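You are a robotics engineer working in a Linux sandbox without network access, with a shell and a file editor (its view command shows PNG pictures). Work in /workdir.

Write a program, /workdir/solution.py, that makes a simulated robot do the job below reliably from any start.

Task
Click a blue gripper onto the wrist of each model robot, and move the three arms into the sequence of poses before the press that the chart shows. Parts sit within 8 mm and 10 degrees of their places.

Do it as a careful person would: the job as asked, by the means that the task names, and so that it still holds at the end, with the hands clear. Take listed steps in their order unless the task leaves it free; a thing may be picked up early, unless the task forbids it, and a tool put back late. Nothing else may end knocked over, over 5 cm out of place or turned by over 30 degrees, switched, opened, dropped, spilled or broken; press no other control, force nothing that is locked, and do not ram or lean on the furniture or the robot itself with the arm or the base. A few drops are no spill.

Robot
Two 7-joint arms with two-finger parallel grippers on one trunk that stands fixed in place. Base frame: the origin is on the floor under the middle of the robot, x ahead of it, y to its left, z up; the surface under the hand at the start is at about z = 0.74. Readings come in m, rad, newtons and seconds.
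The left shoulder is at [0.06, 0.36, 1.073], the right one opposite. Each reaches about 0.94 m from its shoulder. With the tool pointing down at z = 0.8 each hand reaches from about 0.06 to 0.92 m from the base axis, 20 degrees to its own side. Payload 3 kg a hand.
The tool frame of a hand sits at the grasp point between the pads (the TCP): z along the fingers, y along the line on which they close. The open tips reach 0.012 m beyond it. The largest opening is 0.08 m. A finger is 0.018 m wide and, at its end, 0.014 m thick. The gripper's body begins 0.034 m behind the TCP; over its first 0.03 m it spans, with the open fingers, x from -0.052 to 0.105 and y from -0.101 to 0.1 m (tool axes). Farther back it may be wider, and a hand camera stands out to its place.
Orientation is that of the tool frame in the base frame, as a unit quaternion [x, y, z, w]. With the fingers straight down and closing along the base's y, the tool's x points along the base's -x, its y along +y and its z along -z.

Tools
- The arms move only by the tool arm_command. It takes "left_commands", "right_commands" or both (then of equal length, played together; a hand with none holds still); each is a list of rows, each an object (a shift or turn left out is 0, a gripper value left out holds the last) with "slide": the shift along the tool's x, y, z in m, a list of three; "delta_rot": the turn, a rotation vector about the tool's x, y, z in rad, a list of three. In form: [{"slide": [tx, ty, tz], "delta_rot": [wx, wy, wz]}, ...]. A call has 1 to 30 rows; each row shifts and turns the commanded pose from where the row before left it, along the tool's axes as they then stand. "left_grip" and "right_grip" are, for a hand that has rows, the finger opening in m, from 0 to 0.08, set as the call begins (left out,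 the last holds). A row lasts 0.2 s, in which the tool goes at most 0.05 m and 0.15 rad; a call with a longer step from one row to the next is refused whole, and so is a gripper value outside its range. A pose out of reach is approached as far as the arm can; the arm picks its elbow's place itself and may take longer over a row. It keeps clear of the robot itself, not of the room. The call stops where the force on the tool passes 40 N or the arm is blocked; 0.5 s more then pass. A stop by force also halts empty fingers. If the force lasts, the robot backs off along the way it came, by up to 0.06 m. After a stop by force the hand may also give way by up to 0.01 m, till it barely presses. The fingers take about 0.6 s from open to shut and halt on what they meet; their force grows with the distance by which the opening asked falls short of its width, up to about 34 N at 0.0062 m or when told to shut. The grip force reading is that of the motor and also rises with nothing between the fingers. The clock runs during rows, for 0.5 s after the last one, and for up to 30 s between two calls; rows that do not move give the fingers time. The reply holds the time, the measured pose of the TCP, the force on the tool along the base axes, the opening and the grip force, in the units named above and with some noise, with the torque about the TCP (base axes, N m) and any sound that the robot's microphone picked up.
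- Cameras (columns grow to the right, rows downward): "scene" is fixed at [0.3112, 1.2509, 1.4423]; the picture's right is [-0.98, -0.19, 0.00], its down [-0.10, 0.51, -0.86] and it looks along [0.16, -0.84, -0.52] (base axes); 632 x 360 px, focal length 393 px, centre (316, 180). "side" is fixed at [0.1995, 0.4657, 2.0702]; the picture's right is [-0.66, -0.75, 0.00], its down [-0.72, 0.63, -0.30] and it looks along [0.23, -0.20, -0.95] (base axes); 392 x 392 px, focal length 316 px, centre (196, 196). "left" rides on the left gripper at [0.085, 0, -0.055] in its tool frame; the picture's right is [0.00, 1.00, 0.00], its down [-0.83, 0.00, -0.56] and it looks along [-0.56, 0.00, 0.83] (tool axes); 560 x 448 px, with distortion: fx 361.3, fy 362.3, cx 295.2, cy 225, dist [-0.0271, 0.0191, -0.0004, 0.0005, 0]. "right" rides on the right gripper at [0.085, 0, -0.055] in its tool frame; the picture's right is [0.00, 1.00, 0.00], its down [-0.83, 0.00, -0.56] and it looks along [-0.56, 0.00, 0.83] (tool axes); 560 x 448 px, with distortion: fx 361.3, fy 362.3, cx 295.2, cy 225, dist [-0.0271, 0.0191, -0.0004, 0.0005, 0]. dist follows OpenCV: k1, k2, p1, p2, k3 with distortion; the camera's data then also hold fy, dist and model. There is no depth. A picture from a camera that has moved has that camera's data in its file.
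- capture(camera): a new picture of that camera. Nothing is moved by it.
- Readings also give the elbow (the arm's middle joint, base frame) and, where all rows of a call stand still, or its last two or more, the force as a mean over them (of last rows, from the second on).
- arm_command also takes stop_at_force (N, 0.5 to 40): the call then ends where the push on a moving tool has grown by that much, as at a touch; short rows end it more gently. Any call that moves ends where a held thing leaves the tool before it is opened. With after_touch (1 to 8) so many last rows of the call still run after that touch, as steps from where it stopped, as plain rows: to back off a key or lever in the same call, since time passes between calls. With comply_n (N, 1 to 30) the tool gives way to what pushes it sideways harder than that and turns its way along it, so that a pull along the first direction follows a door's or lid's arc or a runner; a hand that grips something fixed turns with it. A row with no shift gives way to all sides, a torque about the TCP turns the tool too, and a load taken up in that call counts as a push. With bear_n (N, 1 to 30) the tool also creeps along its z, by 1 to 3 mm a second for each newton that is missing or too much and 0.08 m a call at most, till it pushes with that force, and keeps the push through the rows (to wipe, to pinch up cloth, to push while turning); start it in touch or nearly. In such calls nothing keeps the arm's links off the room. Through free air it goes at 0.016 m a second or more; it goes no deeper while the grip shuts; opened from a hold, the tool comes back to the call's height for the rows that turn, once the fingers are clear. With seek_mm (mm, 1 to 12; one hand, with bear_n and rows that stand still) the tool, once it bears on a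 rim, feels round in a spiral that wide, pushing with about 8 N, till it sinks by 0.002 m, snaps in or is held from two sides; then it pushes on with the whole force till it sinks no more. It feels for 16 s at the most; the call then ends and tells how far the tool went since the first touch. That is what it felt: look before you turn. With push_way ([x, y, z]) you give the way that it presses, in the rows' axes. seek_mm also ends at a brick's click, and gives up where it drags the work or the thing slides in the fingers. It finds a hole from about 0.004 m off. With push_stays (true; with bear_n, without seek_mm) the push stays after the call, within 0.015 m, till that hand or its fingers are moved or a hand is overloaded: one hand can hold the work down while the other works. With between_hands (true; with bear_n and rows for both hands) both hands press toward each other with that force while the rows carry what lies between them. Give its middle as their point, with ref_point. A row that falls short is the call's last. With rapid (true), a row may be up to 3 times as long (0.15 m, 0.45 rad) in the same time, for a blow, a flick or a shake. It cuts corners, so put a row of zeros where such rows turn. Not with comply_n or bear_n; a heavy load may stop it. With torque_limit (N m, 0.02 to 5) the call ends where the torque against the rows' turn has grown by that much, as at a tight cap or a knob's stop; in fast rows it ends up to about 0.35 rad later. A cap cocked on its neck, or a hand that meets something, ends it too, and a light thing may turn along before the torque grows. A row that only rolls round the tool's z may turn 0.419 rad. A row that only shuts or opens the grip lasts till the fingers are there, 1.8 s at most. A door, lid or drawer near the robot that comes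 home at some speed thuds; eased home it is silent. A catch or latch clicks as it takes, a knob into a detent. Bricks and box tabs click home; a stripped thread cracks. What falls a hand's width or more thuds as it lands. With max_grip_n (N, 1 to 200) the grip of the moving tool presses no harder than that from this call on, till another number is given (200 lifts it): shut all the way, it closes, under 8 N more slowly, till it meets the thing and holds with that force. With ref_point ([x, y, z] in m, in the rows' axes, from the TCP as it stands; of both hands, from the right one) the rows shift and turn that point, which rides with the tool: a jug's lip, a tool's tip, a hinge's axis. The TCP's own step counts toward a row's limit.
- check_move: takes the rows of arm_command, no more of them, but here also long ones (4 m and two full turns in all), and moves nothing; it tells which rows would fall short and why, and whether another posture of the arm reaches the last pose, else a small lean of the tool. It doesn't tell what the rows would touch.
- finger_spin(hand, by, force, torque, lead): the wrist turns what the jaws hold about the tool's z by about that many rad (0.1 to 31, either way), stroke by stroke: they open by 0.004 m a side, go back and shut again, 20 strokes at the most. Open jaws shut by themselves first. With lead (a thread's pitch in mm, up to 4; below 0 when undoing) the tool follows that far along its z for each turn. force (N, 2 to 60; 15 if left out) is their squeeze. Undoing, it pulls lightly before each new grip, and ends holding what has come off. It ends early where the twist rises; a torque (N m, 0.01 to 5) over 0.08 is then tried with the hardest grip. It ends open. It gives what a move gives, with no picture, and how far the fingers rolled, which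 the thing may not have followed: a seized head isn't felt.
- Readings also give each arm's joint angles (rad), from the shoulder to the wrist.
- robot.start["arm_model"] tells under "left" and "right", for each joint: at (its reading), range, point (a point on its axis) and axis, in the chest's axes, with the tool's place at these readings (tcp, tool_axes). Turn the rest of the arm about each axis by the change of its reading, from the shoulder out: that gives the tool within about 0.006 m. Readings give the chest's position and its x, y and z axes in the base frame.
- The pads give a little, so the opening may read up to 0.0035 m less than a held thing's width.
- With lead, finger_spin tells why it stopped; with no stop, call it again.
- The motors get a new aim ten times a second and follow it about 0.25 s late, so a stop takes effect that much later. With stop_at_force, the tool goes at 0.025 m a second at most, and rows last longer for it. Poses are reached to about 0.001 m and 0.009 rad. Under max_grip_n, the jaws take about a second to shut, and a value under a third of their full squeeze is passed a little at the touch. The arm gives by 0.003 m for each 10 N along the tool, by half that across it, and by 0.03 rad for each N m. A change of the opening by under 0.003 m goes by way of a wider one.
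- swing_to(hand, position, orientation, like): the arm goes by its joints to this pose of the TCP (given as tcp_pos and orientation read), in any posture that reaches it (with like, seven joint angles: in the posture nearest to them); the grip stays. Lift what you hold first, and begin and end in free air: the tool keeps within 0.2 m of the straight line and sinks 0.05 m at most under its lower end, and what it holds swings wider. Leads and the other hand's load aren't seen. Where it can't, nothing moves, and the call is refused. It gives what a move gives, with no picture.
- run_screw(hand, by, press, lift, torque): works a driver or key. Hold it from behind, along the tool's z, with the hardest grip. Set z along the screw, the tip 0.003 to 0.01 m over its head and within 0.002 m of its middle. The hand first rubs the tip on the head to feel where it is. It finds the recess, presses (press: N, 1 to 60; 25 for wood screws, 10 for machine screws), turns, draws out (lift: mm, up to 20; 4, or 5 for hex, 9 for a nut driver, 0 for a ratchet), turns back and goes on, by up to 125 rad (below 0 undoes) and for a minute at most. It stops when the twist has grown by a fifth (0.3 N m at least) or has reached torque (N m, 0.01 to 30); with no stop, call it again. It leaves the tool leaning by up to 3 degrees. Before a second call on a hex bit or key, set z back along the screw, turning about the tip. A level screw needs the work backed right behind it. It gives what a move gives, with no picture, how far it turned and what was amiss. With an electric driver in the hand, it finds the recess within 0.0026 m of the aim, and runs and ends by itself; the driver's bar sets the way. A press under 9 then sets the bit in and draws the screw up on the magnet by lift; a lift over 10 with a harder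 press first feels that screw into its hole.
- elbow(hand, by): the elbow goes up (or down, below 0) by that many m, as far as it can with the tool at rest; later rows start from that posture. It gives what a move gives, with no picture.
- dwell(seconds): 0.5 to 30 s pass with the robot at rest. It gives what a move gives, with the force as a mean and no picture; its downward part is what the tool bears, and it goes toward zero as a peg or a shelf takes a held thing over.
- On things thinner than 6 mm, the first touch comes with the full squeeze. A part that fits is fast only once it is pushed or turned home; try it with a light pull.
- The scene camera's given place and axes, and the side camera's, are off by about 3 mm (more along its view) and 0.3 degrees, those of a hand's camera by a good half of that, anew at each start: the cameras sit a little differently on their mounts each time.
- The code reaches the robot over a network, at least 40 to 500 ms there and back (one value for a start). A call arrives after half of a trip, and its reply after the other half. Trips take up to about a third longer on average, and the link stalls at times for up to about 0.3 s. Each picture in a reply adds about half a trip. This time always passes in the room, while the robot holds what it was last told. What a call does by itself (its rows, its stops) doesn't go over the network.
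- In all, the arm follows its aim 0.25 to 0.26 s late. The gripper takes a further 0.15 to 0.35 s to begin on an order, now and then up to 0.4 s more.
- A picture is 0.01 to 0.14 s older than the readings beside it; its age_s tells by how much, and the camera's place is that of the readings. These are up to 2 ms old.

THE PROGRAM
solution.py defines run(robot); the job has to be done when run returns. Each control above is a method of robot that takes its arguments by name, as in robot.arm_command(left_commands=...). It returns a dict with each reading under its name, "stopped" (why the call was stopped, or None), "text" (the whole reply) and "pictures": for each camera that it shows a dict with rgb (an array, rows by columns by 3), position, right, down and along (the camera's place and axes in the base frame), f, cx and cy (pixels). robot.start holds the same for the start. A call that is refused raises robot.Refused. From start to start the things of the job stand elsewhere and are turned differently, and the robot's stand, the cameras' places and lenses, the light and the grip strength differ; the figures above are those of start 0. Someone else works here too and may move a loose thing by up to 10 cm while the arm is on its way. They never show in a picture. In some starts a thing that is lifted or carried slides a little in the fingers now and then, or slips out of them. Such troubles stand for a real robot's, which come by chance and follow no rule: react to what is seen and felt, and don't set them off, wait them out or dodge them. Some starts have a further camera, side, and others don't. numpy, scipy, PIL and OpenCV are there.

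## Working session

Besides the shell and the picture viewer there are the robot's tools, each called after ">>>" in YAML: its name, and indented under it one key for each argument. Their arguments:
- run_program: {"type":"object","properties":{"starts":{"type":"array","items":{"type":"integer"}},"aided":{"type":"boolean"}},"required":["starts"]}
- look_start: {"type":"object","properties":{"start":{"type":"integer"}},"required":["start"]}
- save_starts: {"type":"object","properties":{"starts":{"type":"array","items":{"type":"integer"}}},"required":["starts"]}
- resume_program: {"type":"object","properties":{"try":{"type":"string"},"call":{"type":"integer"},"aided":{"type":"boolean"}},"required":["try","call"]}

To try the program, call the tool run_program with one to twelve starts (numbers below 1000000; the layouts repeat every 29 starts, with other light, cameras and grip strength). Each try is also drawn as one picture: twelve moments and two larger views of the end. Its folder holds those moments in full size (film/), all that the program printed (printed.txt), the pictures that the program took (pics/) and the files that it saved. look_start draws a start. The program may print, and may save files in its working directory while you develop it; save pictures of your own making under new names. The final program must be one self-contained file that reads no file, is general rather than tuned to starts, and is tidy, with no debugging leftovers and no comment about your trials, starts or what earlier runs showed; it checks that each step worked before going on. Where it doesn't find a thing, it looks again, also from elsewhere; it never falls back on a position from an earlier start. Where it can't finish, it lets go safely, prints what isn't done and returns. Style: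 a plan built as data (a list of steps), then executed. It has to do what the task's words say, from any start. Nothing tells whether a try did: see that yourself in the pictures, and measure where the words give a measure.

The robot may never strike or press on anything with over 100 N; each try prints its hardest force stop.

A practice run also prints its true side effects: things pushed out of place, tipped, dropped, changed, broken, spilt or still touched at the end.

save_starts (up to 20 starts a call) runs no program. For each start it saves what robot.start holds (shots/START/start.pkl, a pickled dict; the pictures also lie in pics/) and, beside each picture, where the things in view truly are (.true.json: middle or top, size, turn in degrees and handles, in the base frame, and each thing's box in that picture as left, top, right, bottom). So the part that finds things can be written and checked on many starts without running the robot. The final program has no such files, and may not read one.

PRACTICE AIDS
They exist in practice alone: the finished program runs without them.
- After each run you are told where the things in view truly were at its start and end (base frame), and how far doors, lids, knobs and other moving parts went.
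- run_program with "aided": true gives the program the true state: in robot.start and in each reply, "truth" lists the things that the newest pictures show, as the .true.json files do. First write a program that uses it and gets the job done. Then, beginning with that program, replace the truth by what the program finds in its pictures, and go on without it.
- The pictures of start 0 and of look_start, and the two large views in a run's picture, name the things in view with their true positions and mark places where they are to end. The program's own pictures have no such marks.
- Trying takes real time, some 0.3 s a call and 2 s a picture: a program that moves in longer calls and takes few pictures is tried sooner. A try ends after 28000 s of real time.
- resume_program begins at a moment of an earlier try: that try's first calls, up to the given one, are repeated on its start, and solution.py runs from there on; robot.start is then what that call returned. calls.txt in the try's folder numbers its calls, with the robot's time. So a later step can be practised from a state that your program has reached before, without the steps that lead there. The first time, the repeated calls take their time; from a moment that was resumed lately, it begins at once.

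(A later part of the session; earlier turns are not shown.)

View /workdir/v/a.png

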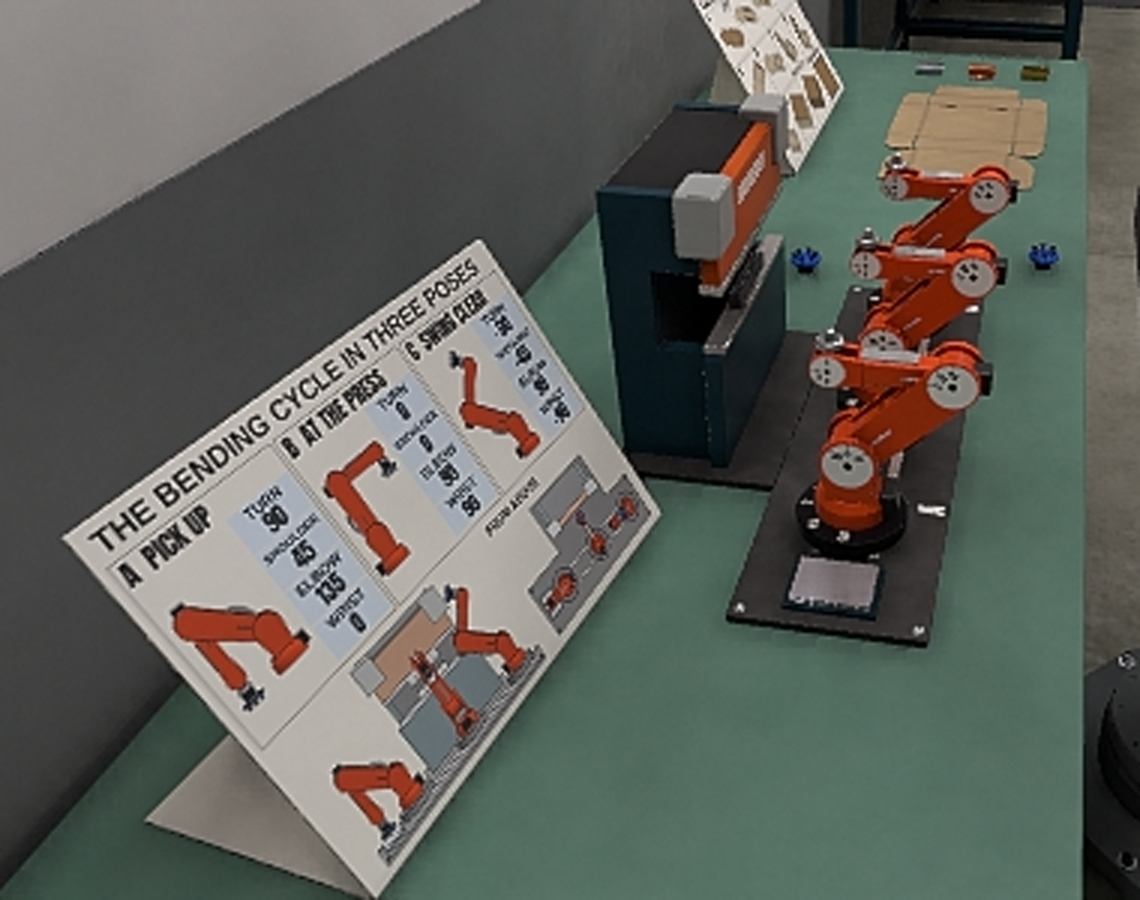

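```bash
cd /workdir; cat > dev/mont.py <<'E'
import sys,cv2,numpy as np
def mont(ims,cols,k=1.0):
    ims=[cv2.resize(i,None,fx=k,fy=k,interpolation=cv2.INTER_AREA if k<1 else cv2.INTER_CUBIC) for i in ims]
    h=max(i.shape[0] for i in ims); w=max(i.shape[1] for i in ims)
    rows=(len(ims)+cols-1)//cols
    out=np.zeros((rows*h,cols*w,3),np.uint8)
    for n,i in enumerate(ims):
        r,c=divmod(n,cols); out[r*h:r*h+i.shape[0],c*w:c*w+i.shape[1]]=i
    return out
if __name__=='__main__':
    dst,cols,k=sys.argv[1],int(sys.argv[2]),float(sys.argv[3])
    cv2.imwrite(dst,mont([cv2.imread(f) for f in sys.argv[4:]],cols,k))
E
python3 dev/mont.py v/a.png 3 1 $(for s in 1 2 3 4 5 6 7 8 9 10 11 12; do echo shots/$s/pics/000_scene.png; done)
python3 - <<'E'
import pickle,numpy as np
np.set_printoptions(precision=3,suppress=True)
for s in range(0,29,3):
    st=pickle.load(open(f'shots/{s}/start.pkl','rb'))
    p=st['pictures']
    print(s,p['scene']['position'],p['scene']['f'],p['scene']['rgb'].shape,p['side']['position'],p['left']['f'],p['left']['rgb'].shape,st['left_tcp_pos'],st['right_tcp_pos'],st['chest position'])
E
```

```text
0 [0.311 1.251 1.442] 393.3 (360, 632, 3) [0.2   0.466 2.07 ] 361.3 (448, 560, 3) [0.593, 0.1752, 1.2095] [0.4629, -0.3043, 1.1243] [-0.0001, -0.0001, 1.073]
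3 [-0.213  1.526  1.262] 494.5 (360, 632, 3) [0.129 0.23  2.024] 361.3 (448, 560, 3) [0.5438, 0.1461, 1.1533] [0.5087, -0.2038, 1.2037] [0.0, 0.0001, 1.073]
6 [-0.014 -0.633  1.236] 415.9 (360, 632, 3) [-0.267 -1.575  2.161] 361.3 (448, 560, 3) [0.603, 0.2167, 1.157] [0.5066, -0.2665, 1.1841] [-0.0001, -0.0001, 1.0731]
9 [0.088 1.174 1.204] 492.9 (360, 632, 3) [0.738 0.25  2.041] 361.3 (448, 560, 3) [0.6311, 0.0899, 1.2213] [0.5286, -0.3798, 1.1956] [0.0, 0.0001, 1.0728]
12 [-0.173  1.084  1.345] 494.5 (360, 632, 3) [0.217 0.669 1.93 ] 361.3 (448, 560, 3) [0.5281, 0.3228, 1.2255] [0.5206, -0.099, 1.1644] [-0.0001, 0.0, 1.073]
15 [0.    1.155 1.377] 419.8 (360, 632, 3) [0.087 0.624 2.315] 361.3 (448, 560, 3) [0.5775, 0.2078, 1.2219] [0.5283, -0.2757, 1.2146] [0.0, -0.0001, 1.0732]
18 [0.054 1.058 1.206] 456.2 (360, 632, 3) [0.875 0.201 1.965] 361.3 (448, 560, 3) [0.6014, 0.049, 1.2301] [0.4992, -0.3699, 1.1713] [-0.0001, 0.0001, 1.0729]
21 [0.103 1.166 1.443] 462.6 (360, 632, 3) [0.245 0.402 2.062] 361.3 (448, 560, 3) [0.5538, 0.1998, 1.1766] [0.4859, -0.3298, 1.1361] [0.0001, 0.0, 1.0729]
24 [ 0.062 -0.891  1.247] 424.3 (360, 632, 3) [0.568 0.151 2.053] 361.3 (448, 560, 3) [0.5709, 0.0157, 1.1558] [0.4858, -0.4395, 1.1938] [0.0001, -0.0001, 1.0731]
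27 [-0.011  1.063  1.251] 494.5 (360, 632, 3) [0.81  0.253 1.951] 361.3 (448, 560, 3) [0.5132, 0.1583, 1.1731] [0.617, -0.3069, 1.2018] [0.0, 0.0, 1.0729]
```

View /workdir/v/a.png

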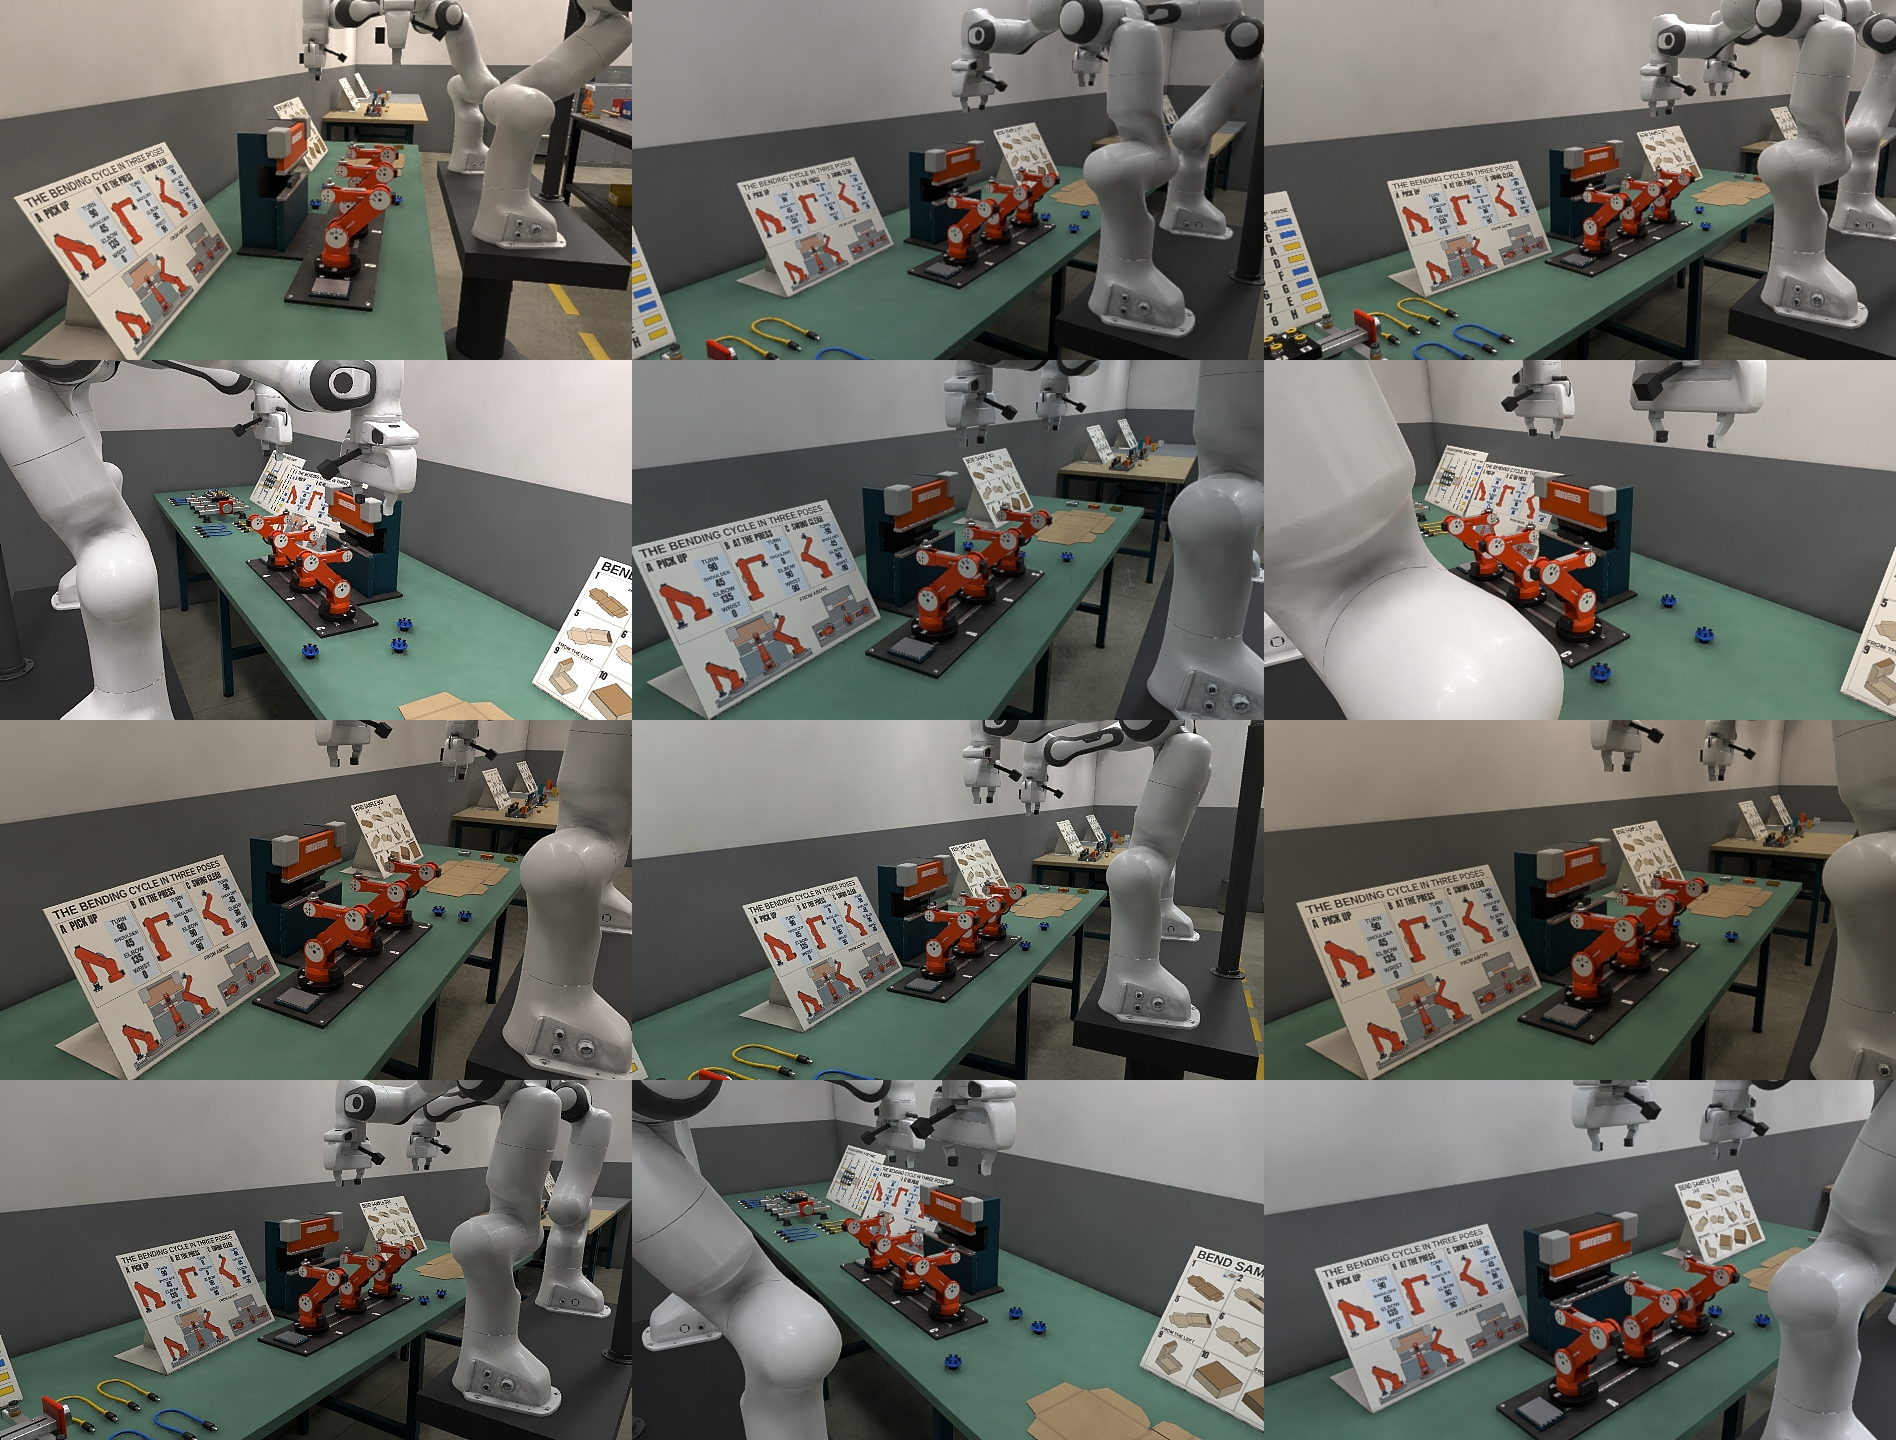

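```bash
cd /workdir; cat > dev/lib.py <<'E'
import numpy as np, cv2, pickle, json
from scipy.spatial.transform import Rotation as Rot
np.set_printoptions(precision=4,suppress=True,linewidth=160)
DOWN=np.array([[-1.,0,0],[0,1,0],[0,0,-1]])
def rx(d): return Rot.from_euler('x',d,degrees=True).as_matrix()
def ry(d): return Rot.from_euler('y',d,degrees=True).as_matrix()
def rz(d): return Rot.from_euler('z',d,degrees=True).as_matrix()
CAM_P=np.array([0.085,0,-0.055]); CAM_A=np.array([-0.5625,0,0.8268])
class Bot:
    def __init__(s,robot):
        s.r=robot; s.last=robot.start; s.n=0; s.truth={}
        s.note(robot.start)
    def note(s,rep):
        if 'left_tcp_pos' in rep: s.last=rep
        tr=rep.get('truth')
        if tr:
            s.raw=tr
        return rep
    def pose(s,h):
        return np.array(s.last[h+'_tcp_pos']),Rot.from_quat(s.last[h+'_orientation']).as_matrix()
    def rows(s,p,R,way,step=0.04,ang=0.12):
        out=[]
        for p1,R1 in way:
            p1=np.array(p1,float)
            w=Rot.from_matrix(R.T@R1).as_rotvec()
            n=int(max(1,np.ceil(np.linalg.norm(p1-p)/step),np.ceil(np.linalg.norm(w)/ang)))
            d=(p1-p)/n
            for i in range(n):
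                out.append({'slide':(R.T@d).tolist(),'delta_rot':(w/n).tolist()})
                R=R@Rot.from_rotvec(w/n).as_matrix()
            p=p1
        return out
    def path(s,h,way,step=0.04,ang=0.12,grip=None,**kw):
        p,R=s.pose(h)
        rows=s.rows(p,R,way,step,ang)
        for i in range(0,len(rows),30):
            a={h+'_commands':rows[i:i+30]}
            if grip is not None: a[h+'_grip']=grip
            rep=s.note(s.r.arm_command(**a,**kw))
            if rep['stopped']: print('STOP',rep['stopped']); break
        return rep
    def go(s,h,p,R=None,**kw):
        if R is None: R=s.pose(h)[1]
        rep=s.path(h,[(p,R)],**kw)
        q,Q=s.pose(h)
        print('go',h,np.array(p),'err',(q-p)*1000,'rot',np.degrees(Rot.from_matrix(Q@R.T).as_rotvec()).round(2),'F',rep[h+'_force'],'t',rep['clock'])
        return rep
    def grip(s,h,w,**kw):
        return s.note(s.r.arm_command(**{h+'_commands':[{}],h+'_grip':w},**kw))
    def snap(s,c,name=None):
        rep=s.note(s.r.capture(camera=c)); pic=rep['pictures'][c]
        if name:
            pickle.dump(pic,open(name+'.pkl','wb')); cv2.imwrite(name+'.png',pic['rgb'][...,::-1])
        return pic
    def lookat(s,h,target,R,dist,**kw):
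        cam=np.array(target)-dist*(R@CAM_A)
        return s.go(h,cam-R@CAM_P,R,**kw)
E
cat > solution.py <<'E'
import sys; sys.path.insert(0,'/workdir/dev')
from lib import *
def run(robot):
    b=Bot(robot)
    print(type(robot.start['truth']), str(robot.start['truth'])[:300])
    # start 0
    rep=b.lookat('right',[0.435,-0.143,0.753],rz(0)@ry(34)@DOWN,0.30); print(rep['text']); print(rep.keys(), rep['pictures'].keys())
    b.snap('right','g_far')
    b.go('right',[0.435,-0.143,0.80],DOWN); b.snap('right','g_near')
    b.go('right',[0.435,-0.2,0.95],DOWN)
    R=rz(90)@ry(-25)@DOWN
    b.lookat('right',[0.43,0.015,0.88],R,0.25); b.snap('right','r_side')
    b.lookat('right',[0.46,0.015,0.925],R,0.16); b.snap('right','r_side2')
    b.lookat('right',[0.45,0.015,0.81],R,0.2); b.snap('right','r_side3')
    b.go('right',[0.435,-0.2,1.05],DOWN)
    b.go('right',[0.47,0.015,1.05],DOWN); b.snap('right','r_top')
    b.go('right',[0.47,0.015,0.98],DOWN); b.snap('right','r_top2')
    b.go('right',[0.435,-0.2,1.1],DOWN)
    R=ry(-15)@DOWN
    b.lookat('left',[0.62,0.68,0.84],R,0.36); b.snap('left','chart')
    b.lookat('left',[0.43,0.215,0.86],ry(10)@DOWN,0.45); b.snap('left','all')
    b.snap('scene','scene')
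E
```

```text
(no output)
```

>>> run_program:
  starts: [0]
  aided: true

```text
start 0: the program ran to its end; ended at 28 s after 22 calls; force stops 0; side effects: none; picture: runs/003_start0/film.png
truly, at the start (base frame, m): blue model gripper middle [0.298, -0.175, 0.753], turned 158.0 degrees; blue model gripper middle [0.435, -0.143, 0.753], turned 18.0 degrees; blue model gripper middle [0.602, -0.107, 0.753], turned 20.0 degrees; middle model robot wrist middle [0.47, 0.215, 0.932], turned to -90.0 degrees (shut -90.0, open 90.0); right model robot wrist middle [0.47, 0.015, 0.932], turned to -90.0 degrees (shut -90.0, open 90.0); middle model robot forearm middle [0.395, 0.215, 0.923], turned to 135.0 degrees (shut 45.0, open 135.0); right model robot forearm middle [0.395, 0.015, 0.923], turned to 135.0 degrees (shut 45.0, open 135.0); middle model robot upper arm middle [0.421, 0.215, 0.867], turned to -45.0 degrees (shut -45.0, open 45.0); left model robot wrist middle [0.47, 0.415, 0.932], turned to -90.0 degrees (shut -90.0, open 90.0); brown sample box lid flap middle [0.44, -0.393, 0.741], turned to 0.0 degrees (shut 90.0, open 0.0); right model robot upper arm middle [0.421, 0.015, 0.867], turned to -45.0 degrees (shut -45.0, open 45.0); left model robot forearm middle [0.395, 0.415, 0.923], turned to 135.0 degrees (shut 45.0, open 135.0); brown sample box lid middle [0.44, -0.492, 0.741], turned to 0.0 degrees (shut 90.0, open 0.0); brown sample box right lid wing middle [0.534, -0.489, 0.741], turned to 0.0 degrees (shut 90.0, open 0.0); middle model robot turret middle [0.447, 0.215, 0.8], turned to -0.0 degrees (shut -90.0, open 90.0); brown sample box left lid wing middle [0.346, -0.489, 0.741], turned to 0.0 degrees (shut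 90.0, open 0.0)
truly, at the end (base frame, m): blue model gripper middle [0.298, -0.175, 0.753], turned 158.0 degrees; blue model gripper middle [0.363, -0.091, 0.753], turned 23.0 degrees; blue model gripper middle [0.602, -0.107, 0.753], turned 20.0 degrees; right model robot wrist middle [0.47, 0.015, 0.932], turned to -90.0 degrees (shut -90.0, open 90.0); right model robot forearm middle [0.395, 0.015, 0.923], turned to 135.0 degrees (shut 45.0, open 135.0); middle model robot forearm middle [0.395, 0.215, 0.923], turned to 135.0 degrees (shut 45.0, open 135.0); middle model robot wrist middle [0.47, 0.215, 0.932], turned to -90.0 degrees (shut -90.0, open 90.0); right model robot upper arm middle [0.421, 0.015, 0.867], turned to -45.0 degrees (shut -45.0, open 45.0); middle model robot upper arm middle [0.421, 0.215, 0.867], turned to -45.0 degrees (shut -45.0, open 45.0); left model robot forearm middle [0.395, 0.415, 0.923], turned to 135.0 degrees (shut 45.0, open 135.0); left model robot wrist middle [0.47, 0.415, 0.932], turned to -90.0 degrees (shut -90.0, open 90.0); right model robot turret middle [0.447, 0.015, 0.8], turned to -0.0 degrees (shut -90.0, open 90.0); left model robot upper arm middle [0.421, 0.415, 0.867], turned to -45.0 degrees (shut -45.0, open 45.0); brown sample box lid flap middle [0.44, -0.393, 0.741], turned to 0.0 degrees (shut 90.0, open 0.0); middle model robot turret middle [0.447, 0.215, 0.8], turned to -0.0 degrees (shut -90.0, open 90.0)
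truly, parts that move: middle model robot wrist turns from -90 (shut) to 90 (open) degrees: -90 at the start, -90 to -90 on the way, -90 at the end; right model robot wrist turns from -90 (shut) to 90 (open) degrees: -90 at the start, -90 to -90 on the way, -90 at the end; middle model robot forearm turns from 45 (shut) to 135 (open) degrees: 135 at the start, 135 to 135 on the way, 135 at the end; right model robot forearm turns from 45 (shut) to 135 (open) degrees: 135 at the start, 135 to 135 on the way, 135 at the end; middle model robot upper arm turns from -45 (shut) to 45 (open) degrees: -45 at the start, -45 to -45 on the way, -45 at the end; left model robot wrist turns from -90 (shut) to 90 (open) degrees: -90 at the start, -90 to -90 on the way, -90 at the end; brown sample box lid flap turns from 90 (shut) to 0 (open) degrees: 0 at the start, 0 to 0 on the way, 0 at the end; right model robot upper arm turns from -45 (shut) to 45 (open) degrees: -45 at the start, -45 to -45 on the way, -45 at the end
143   0.9599] err [ 1.1853  1.2    -0.3698] rot [-0.07  0.19 -0.22] F [-1.0, -0.5, 0.8] t 1.8
clock: 1.8
left_tcp_pos: [0.5924, 0.175, 1.2102]
left_orientation: [0.0, 1.0, 0.0, 0.001]
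left_force: [-0.3, -0.5, 1.0]
left_moment: [0.04, -0.04, -0.01]
left_opening: 0.0803
left_grip_force: 0.0
left_joint angles: [0.251, 0.005, 0.084, 1.705, 0.0, 1.429, 0.333]
left_elbow: [0.1406, 0.3341, 1.3882]
right_tcp_pos: [0.4747, -0.1418, 0.9595]
right_orientation: [0.002, 0.956, 0.0, -0.294]
right_force: [-1.0, -0.5, 0.8]
right_moment: [0.0, -0.03, -0.01]
right_opening: 0.0799
right_grip_force: 0.1
right_joint angles: [0.168, 0.237, 0.239, 2.039, 0.175, 1.426, 0.344]
right_elbow: [0.2095, -0.3137, 1.3623]
right joints allow a turn about the tool's z of: [1.745, -4.014]
chest position: [-0.0005, -0.0002, 1.073]
chest axes: [[1.0, 0.0001, 0.0003], [-0.0001, 1.0, 0.0001], [-0.0003, -0.0001, 1.0]]
dict_keys(['stopped', 'text', 'clock', 'left_tcp_pos', 'left_orientation', 'left_force', 'left_moment', 'left_opening', 'left_grip_force', 'left_joint angles', 'left_elbow', 'right_tcp_pos', 'right_orientation', 'right_force', 'right_moment', 'right_opening', 'right_grip_force', 'right_joint angles', 'right_elbow', "right joints allow a turn about the tool's z of", 'chest position', 'chest axes', 'truth', 'pictures']) dict_keys([])
go right [ 0.435 -0.143  0.8  ] err [-0.4  0.8  1.2] rot [0.   0.23 0.  ] F [-0.1, -0.9, 0.2] t 3.8
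go right [ 0.435 -0.2    0.95 ] err [-1.5 -1.2 -0.1] rot [ 0.23 -0.46  0.11] F [0.0, -0.5, 0.0] t 5.3
go right [ 0.43   -0.0995  0.994 ] err [-0.1     0.9246 -1.0788] rot [-0.33 -0.18  0.04] F [-1.0, 0.2, -0.4] t 8.8
go right [ 0.46   -0.0222  0.9929] err [-1.7     0.2949  0.6664] rot [-0.01  0.58  0.38] F [-0.6, -0.6, 0.1] t 10.1
go right [ 0.45   -0.0566  0.8984] err [ 2.4    -0.7364  0.1019] rot [ 0.42 -0.03 -0.25] F [-0.7, 0.3, -0.1] t 11.5
go right [ 0.435 -0.2    1.05 ] err [-0.6  0.   0.6] rot [-0.34 -0.11 -0.11] F [0.1, 1.3, 0.0] t 15.1
go right [0.47  0.015 1.05 ] err [-0.1 -1.2 -0.5] rot [ 0.    0.   -0.23] F [-0.7, 0.1, -0.6] t 17.3
go right [0.47  0.015 0.98 ] err [-1.4 -0.6 -0.1] rot [0.   0.   0.34] F [1.3, -0.9, 0.4] t 18.5
go right [ 0.435 -0.2    1.1  ] err [0.5 1.  0.1] rot [ 0.   -0.11 -0.11] F [-0.5, 0.0, -0.2] t 20.6
go left [0.4437 0.68   1.044 ] err [-0.5018 -1.4     2.0313] rot [-0.11  0.3  -0.01] F [0.3, -0.2, 0.7] t 24.0
go left [0.3195 0.215  1.2014] err [ 1.0139  2.3    -2.4377] rot [ 0.22 -0.24 -0.13] F [0.1, -0.6, 0.6] t 27.6
```

```bash
cd /workdir; ls runs/003_start0 runs/003_start0/*/ | head -70; head -c 700 runs/003_start0/printed.txt; cd runs/003_start0; D=$(dirname $(find . -name g_far.png)); python3 ../../dev/mont.py ../../v/a.png 3 1.15 $D/g_near.png $D/r_side.png $D/r_side2.png $D/r_side3.png $D/r_top.png $D/r_top2.png; python3 ../../dev/mont.py ../../v/b.png 2 1.7 $D/chart.png $D/all.png
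```

```text
runs/003_start0:
all.pkl
all.png
calls.txt
chart.pkl
chart.png
film
film.png
g_far.pkl
g_far.png
g_near.pkl
g_near.png
pics
printed.txt
r_side.pkl
r_side.png
r_side2.pkl
r_side2.png
r_side3.pkl
r_side3.png
r_top.pkl
r_top.png
r_top2.pkl
r_top2.png
scene.pkl
scene.png
solution.py

runs/003_start0/film/:
00_0s.png
01_5s.png
02_5s.png
03_12s.png
04_12s.png
05_17s.png
06_17s.png
07_24s.png
08_24s.png
09_28s.png
10_28s.png
11_28s.png

runs/003_start0/pics/:
000_left.json
000_left.png
000_right.json
000_right.png
000_scene.json
000_scene.png
000_side.json
000_side.png
002_right.json
002_right.png
004_right.json
004_right.png
008_right.json
008_right.png
010_right.json
010_right.png
013_right.json
013_right.png
017_right.json
017_right.png
019_right.json
019_right.png
023_left.json
023_left.png
025_left.json
025_left.png
026_scene.json
<class 'list'> [{'name': 'blue model gripper', 'centre': [0.298, -0.175, 0.753], 'size': [0.04, 0.04, 0.026], 'yaw': 158.0, 'tilt': 0, 'foot_top_z': [0.74, 0.766]}, {'name': 'blue model gripper', 'centre': [0.435, -0.143, 0.753], 'size': [0.04, 0.04, 0.026], 'yaw': 18.0, 'tilt': 0, 'foot_top_z': [0.74, 0.766]}, {'
go right [ 0.4735 -0.143   0.9599] err [ 1.1853  1.2    -0.3698] rot [-0.07  0.19 -0.22] F [-1.0, -0.5, 0.8] t 1.8
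clock: 1.8
left_tcp_pos: [0.5924, 0.175, 1.2102]
left_orientation: [0.0, 1.0, 0.0, 0.001]
left_force: [-0.3, -0.5, 1.0]
left_moment: [0.04, -0.04, -0.01]
left_opening: 0.0803
left_grip_force: 0.0
left_joint angles: [0.251, 0.005, 0.084, 1.705, 0.0, 1.429, 0.333]
left_e
```

View /workdir/v/a.png

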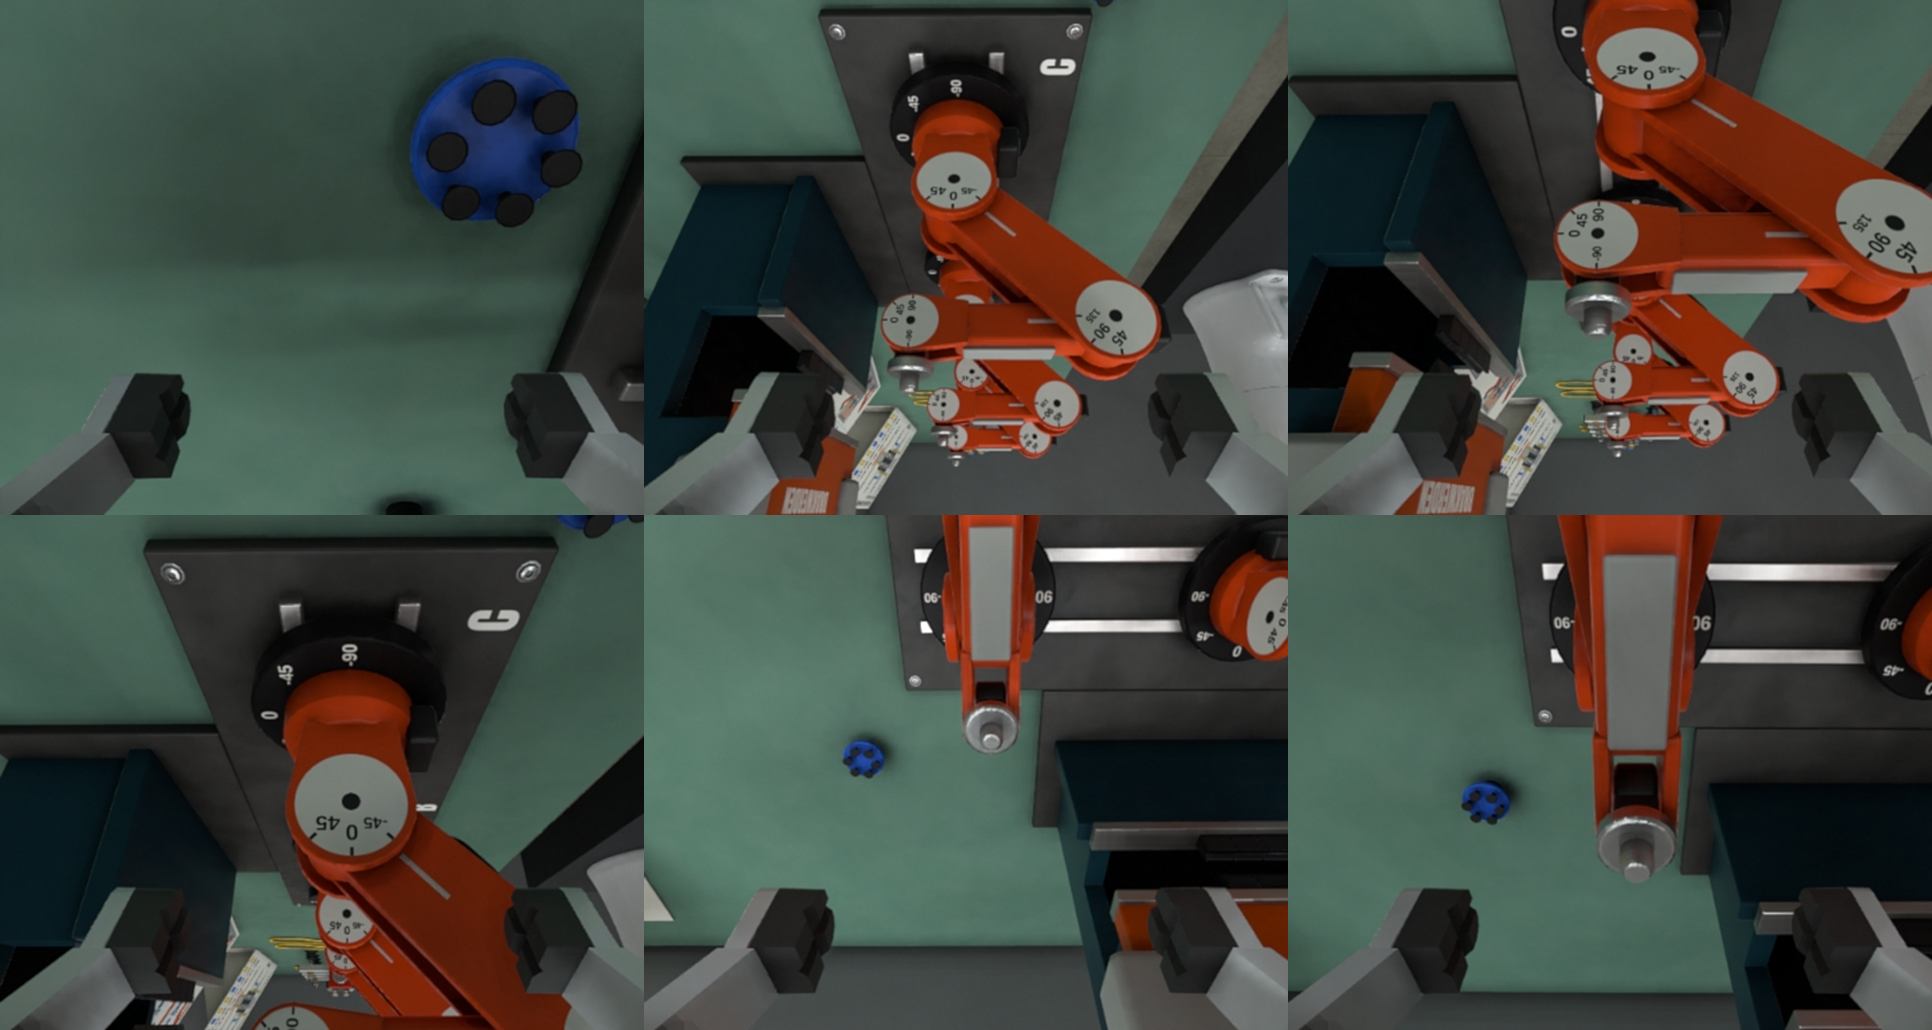

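View /workdir/v/b.png

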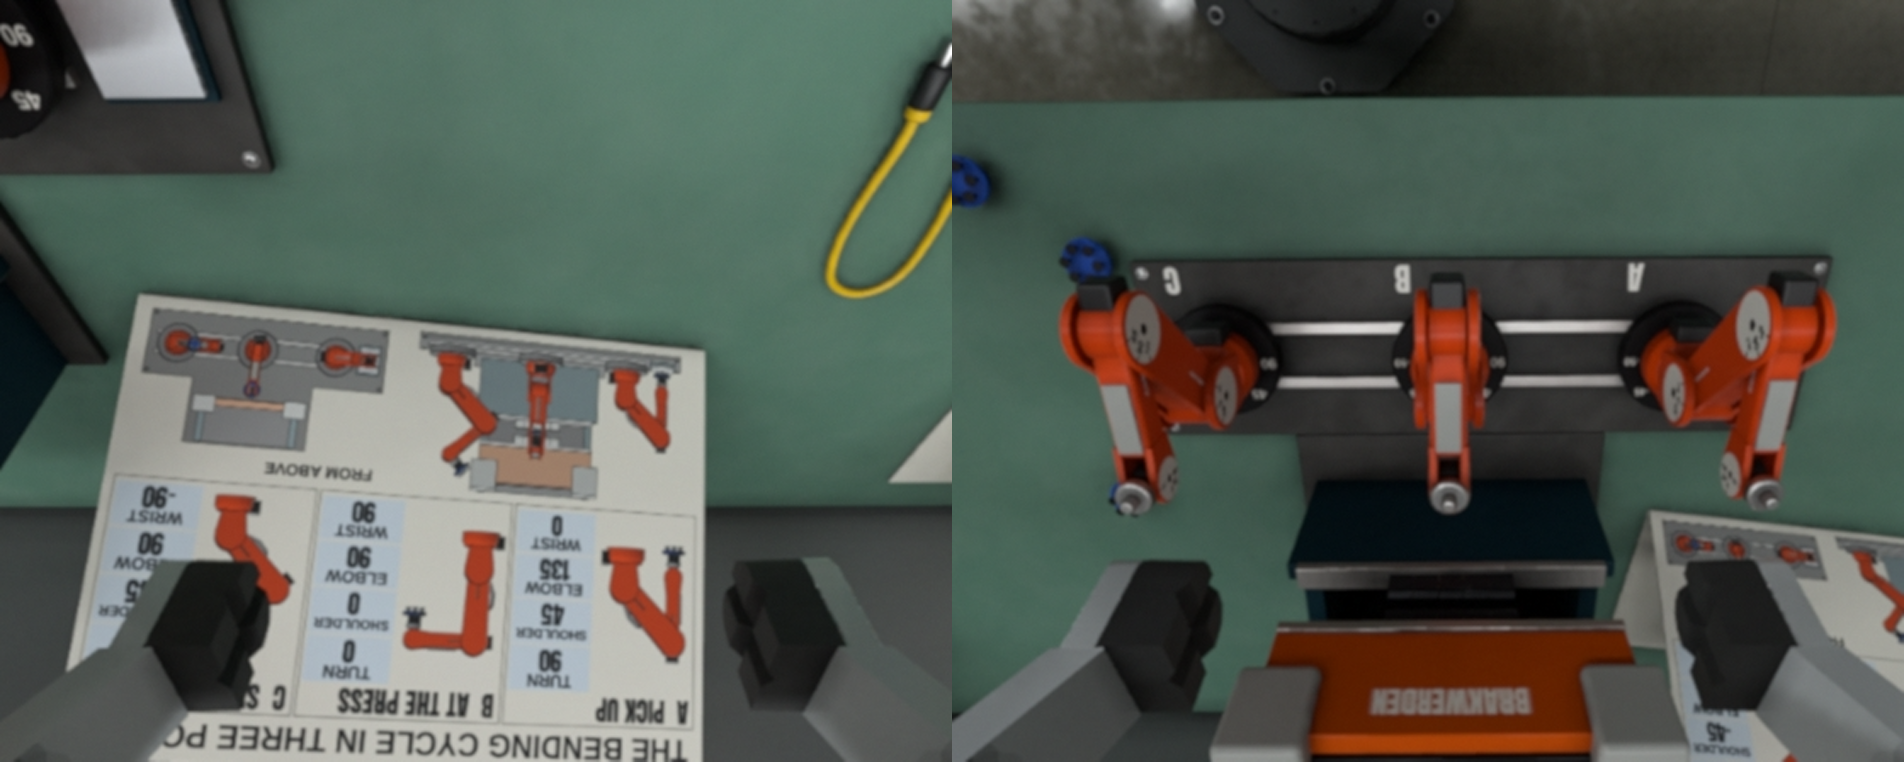

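```bash
cd /workdir; cat > solution.py <<'E'
import sys; sys.path.insert(0,'/workdir/dev')
from lib import *
def run(robot):
    b=Bot(robot)
    # side view of a blue gripper
    R=rz(30)@ry(-42)@DOWN
    b.go('right',[0.5,-0.25,0.95],R)
    b.snap('right')
    g=[t['centre'] for t in b.raw if 'gripper' in t['name']]; print(g)
    t=np.array(g[2])
    b.go('right',t+rz(30)@np.array([-0.04,0,0.065]),R); b.snap('right','g_side')
    print([t['centre'] for t in b.raw if 'gripper' in t['name']])
    b.go('right',[0.5,-0.25,0.95],R)
    R=rz(90)@ry(-45)@DOWN
    b.lookat('right',[0.45,0.015,0.885],R,0.3); b.snap('right','r_side')
    b.lookat('right',[0.47,0.015,0.93],R,0.17); b.snap('right','r_side2')
    b.lookat('right',[0.47,0.015,0.93],R,0.3)
    R=rz(80)@ry(-35)@DOWN
    b.lookat('right',[0.64,0.1,0.88],R,0.42); b.snap('right','press')
    R=rz(90)@ry(-50)@DOWN
    b.go('right',[0.45,-0.2,1.2],R)
    b.go('left',[0.45,0.1,1.12],DOWN); b.snap('right','hand_y')
    b.go('left',[0.45,0.1,1.12],rz(-90)@DOWN); b.snap('right','hand_x')
    b.go('left',[0.45,0.3,1.12],DOWN)
    b.go('right',[0.45,-0.2,1.1],DOWN)
    b.grip('right',0.0); b.snap('right','fing0')
    b.grip('right',0.04); b.snap('right','fing4')
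    R=ry(-25)@DOWN
    b.lookat('left',[0.70,0.64,0.86],R,0.45); b.snap('left','chart')
    b.lookat('left',[0.45,0.5,0.75],ry(25)@DOWN,0.45); b.snap('left','tray')
E
```

```text
(no output)
```

>>> run_program:
  starts: [0]
  aided: true

```text
start 0: the program crashed; ended at 3 s after 2 calls; force stops 0; side effects: none; picture: runs/004_start0/film.png
truly, at the start (base frame, m): blue model gripper middle [0.298, -0.175, 0.753], turned 158.0 degrees; blue model gripper middle [0.435, -0.143, 0.753], turned 18.0 degrees; blue model gripper middle [0.602, -0.107, 0.753], turned 20.0 degrees; middle model robot wrist middle [0.47, 0.215, 0.932], turned to -90.0 degrees (shut -90.0, open 90.0); right model robot wrist middle [0.47, 0.015, 0.932], turned to -90.0 degrees (shut -90.0, open 90.0); middle model robot forearm middle [0.395, 0.215, 0.923], turned to 135.0 degrees (shut 45.0, open 135.0); right model robot forearm middle [0.395, 0.015, 0.923], turned to 135.0 degrees (shut 45.0, open 135.0); middle model robot upper arm middle [0.421, 0.215, 0.867], turned to -45.0 degrees (shut -45.0, open 45.0); left model robot wrist middle [0.47, 0.415, 0.932], turned to -90.0 degrees (shut -90.0, open 90.0); brown sample box lid flap middle [0.44, -0.393, 0.741], turned to 0.0 degrees (shut 90.0, open 0.0); right model robot upper arm middle [0.421, 0.015, 0.867], turned to -45.0 degrees (shut -45.0, open 45.0); left model robot forearm middle [0.395, 0.415, 0.923], turned to 135.0 degrees (shut 45.0, open 135.0); brown sample box lid middle [0.44, -0.492, 0.741], turned to 0.0 degrees (shut 90.0, open 0.0); brown sample box right lid wing middle [0.534, -0.489, 0.741], turned to 0.0 degrees (shut 90.0, open 0.0); middle model robot turret middle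 [0.447, 0.215, 0.8], turned to -0.0 degrees (shut -90.0, open 90.0); brown sample box left lid wing middle [0.346, -0.489, 0.741], turned to 0.0 degrees (shut 90.0, open 0.0)
truly, at the end (base frame, m): blue model gripper middle [0.298, -0.175, 0.753], turned 158.0 degrees; blue model gripper middle [0.602, -0.107, 0.753], turned 20.0 degrees; brown sample box lid flap middle [0.44, -0.393, 0.741], turned to 0.0 degrees (shut 90.0, open 0.0); right model robot wrist middle [0.47, 0.015, 0.932], turned to -90.0 degrees (shut -90.0, open 90.0); right model robot forearm middle [0.395, 0.015, 0.923], turned to 135.0 degrees (shut 45.0, open 135.0); right model robot upper arm middle [0.421, 0.015, 0.867], turned to -45.0 degrees (shut -45.0, open 45.0); middle model robot wrist middle [0.47, 0.215, 0.932], turned to -90.0 degrees (shut -90.0, open 90.0); right model robot turret middle [0.447, 0.015, 0.8], turned to -0.0 degrees (shut -90.0, open 90.0); brown sample box right lid wing middle [0.534, -0.489, 0.741], turned to 0.0 degrees (shut 90.0, open 0.0); brown sample box lid middle [0.44, -0.492, 0.741], turned to 0.0 degrees (shut 90.0, open 0.0); middle model robot forearm middle [0.395, 0.215, 0.923], turned to 135.0 degrees (shut 45.0, open 135.0); brown sample box left lid wing middle [0.346, -0.489, 0.741], turned to 0.0 degrees (shut 90.0, open 0.0); middle model robot upper arm middle [0.421, 0.215, 0.867], turned to -45.0 degrees (shut -45.0, open 45.0); left model robot wrist middle [0.47, 0.415, 0.932], turned to -90.0 degrees (shut -90.0, open 90.0); brown sample box right back ear middle [0.544, -0.597, 0.741], turned to 0.0 degrees (shut 90.0, open 0.0); brown sample box back wall middle [0.44, -0.597, 0.741], turned to -0.0 degrees (shut 90.0, open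 0.0)
truly, parts that move: middle model robot wrist turns from -90 (shut) to 90 (open) degrees: -90 at the start, -90 to -90 on the way, -90 at the end; right model robot wrist turns from -90 (shut) to 90 (open) degrees: -90 at the start, -90 to -90 on the way, -90 at the end; middle model robot forearm turns from 45 (shut) to 135 (open) degrees: 135 at the start, 135 to 135 on the way, 135 at the end; right model robot forearm turns from 45 (shut) to 135 (open) degrees: 135 at the start, 135 to 135 on the way, 135 at the end; middle model robot upper arm turns from -45 (shut) to 45 (open) degrees: -45 at the start, -45 to -45 on the way, -45 at the end; left model robot wrist turns from -90 (shut) to 90 (open) degrees: -90 at the start, -90 to -90 on the way, -90 at the end; brown sample box lid flap turns from 90 (shut) to 0 (open) degrees: 0 at the start, 0 to 0 on the way, 0 at the end; right model robot upper arm turns from -45 (shut) to 45 (open) degrees: -45 at the start, -45 to -45 on the way, -45 at the end
go right [ 0.5  -0.25  0.95] err [ 0.9  1.  -1.5] rot [-0.02  0.29 -0.07] F [-0.2, -1.2, -0.8] t 2.7
[[0.298, -0.175, 0.753], [0.602, -0.107, 0.753]]
Traceback (most recent call last):
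  File "solution.py", line 10, in run
    t=np.array(g[2])
               ~^^^
IndexError: list index out of range
```

```bash
cd /workdir; sed -i 's/t=np.array(g\[2\])/t=np.array(g[-1])/' solution.py
```

```text
(no output)
```

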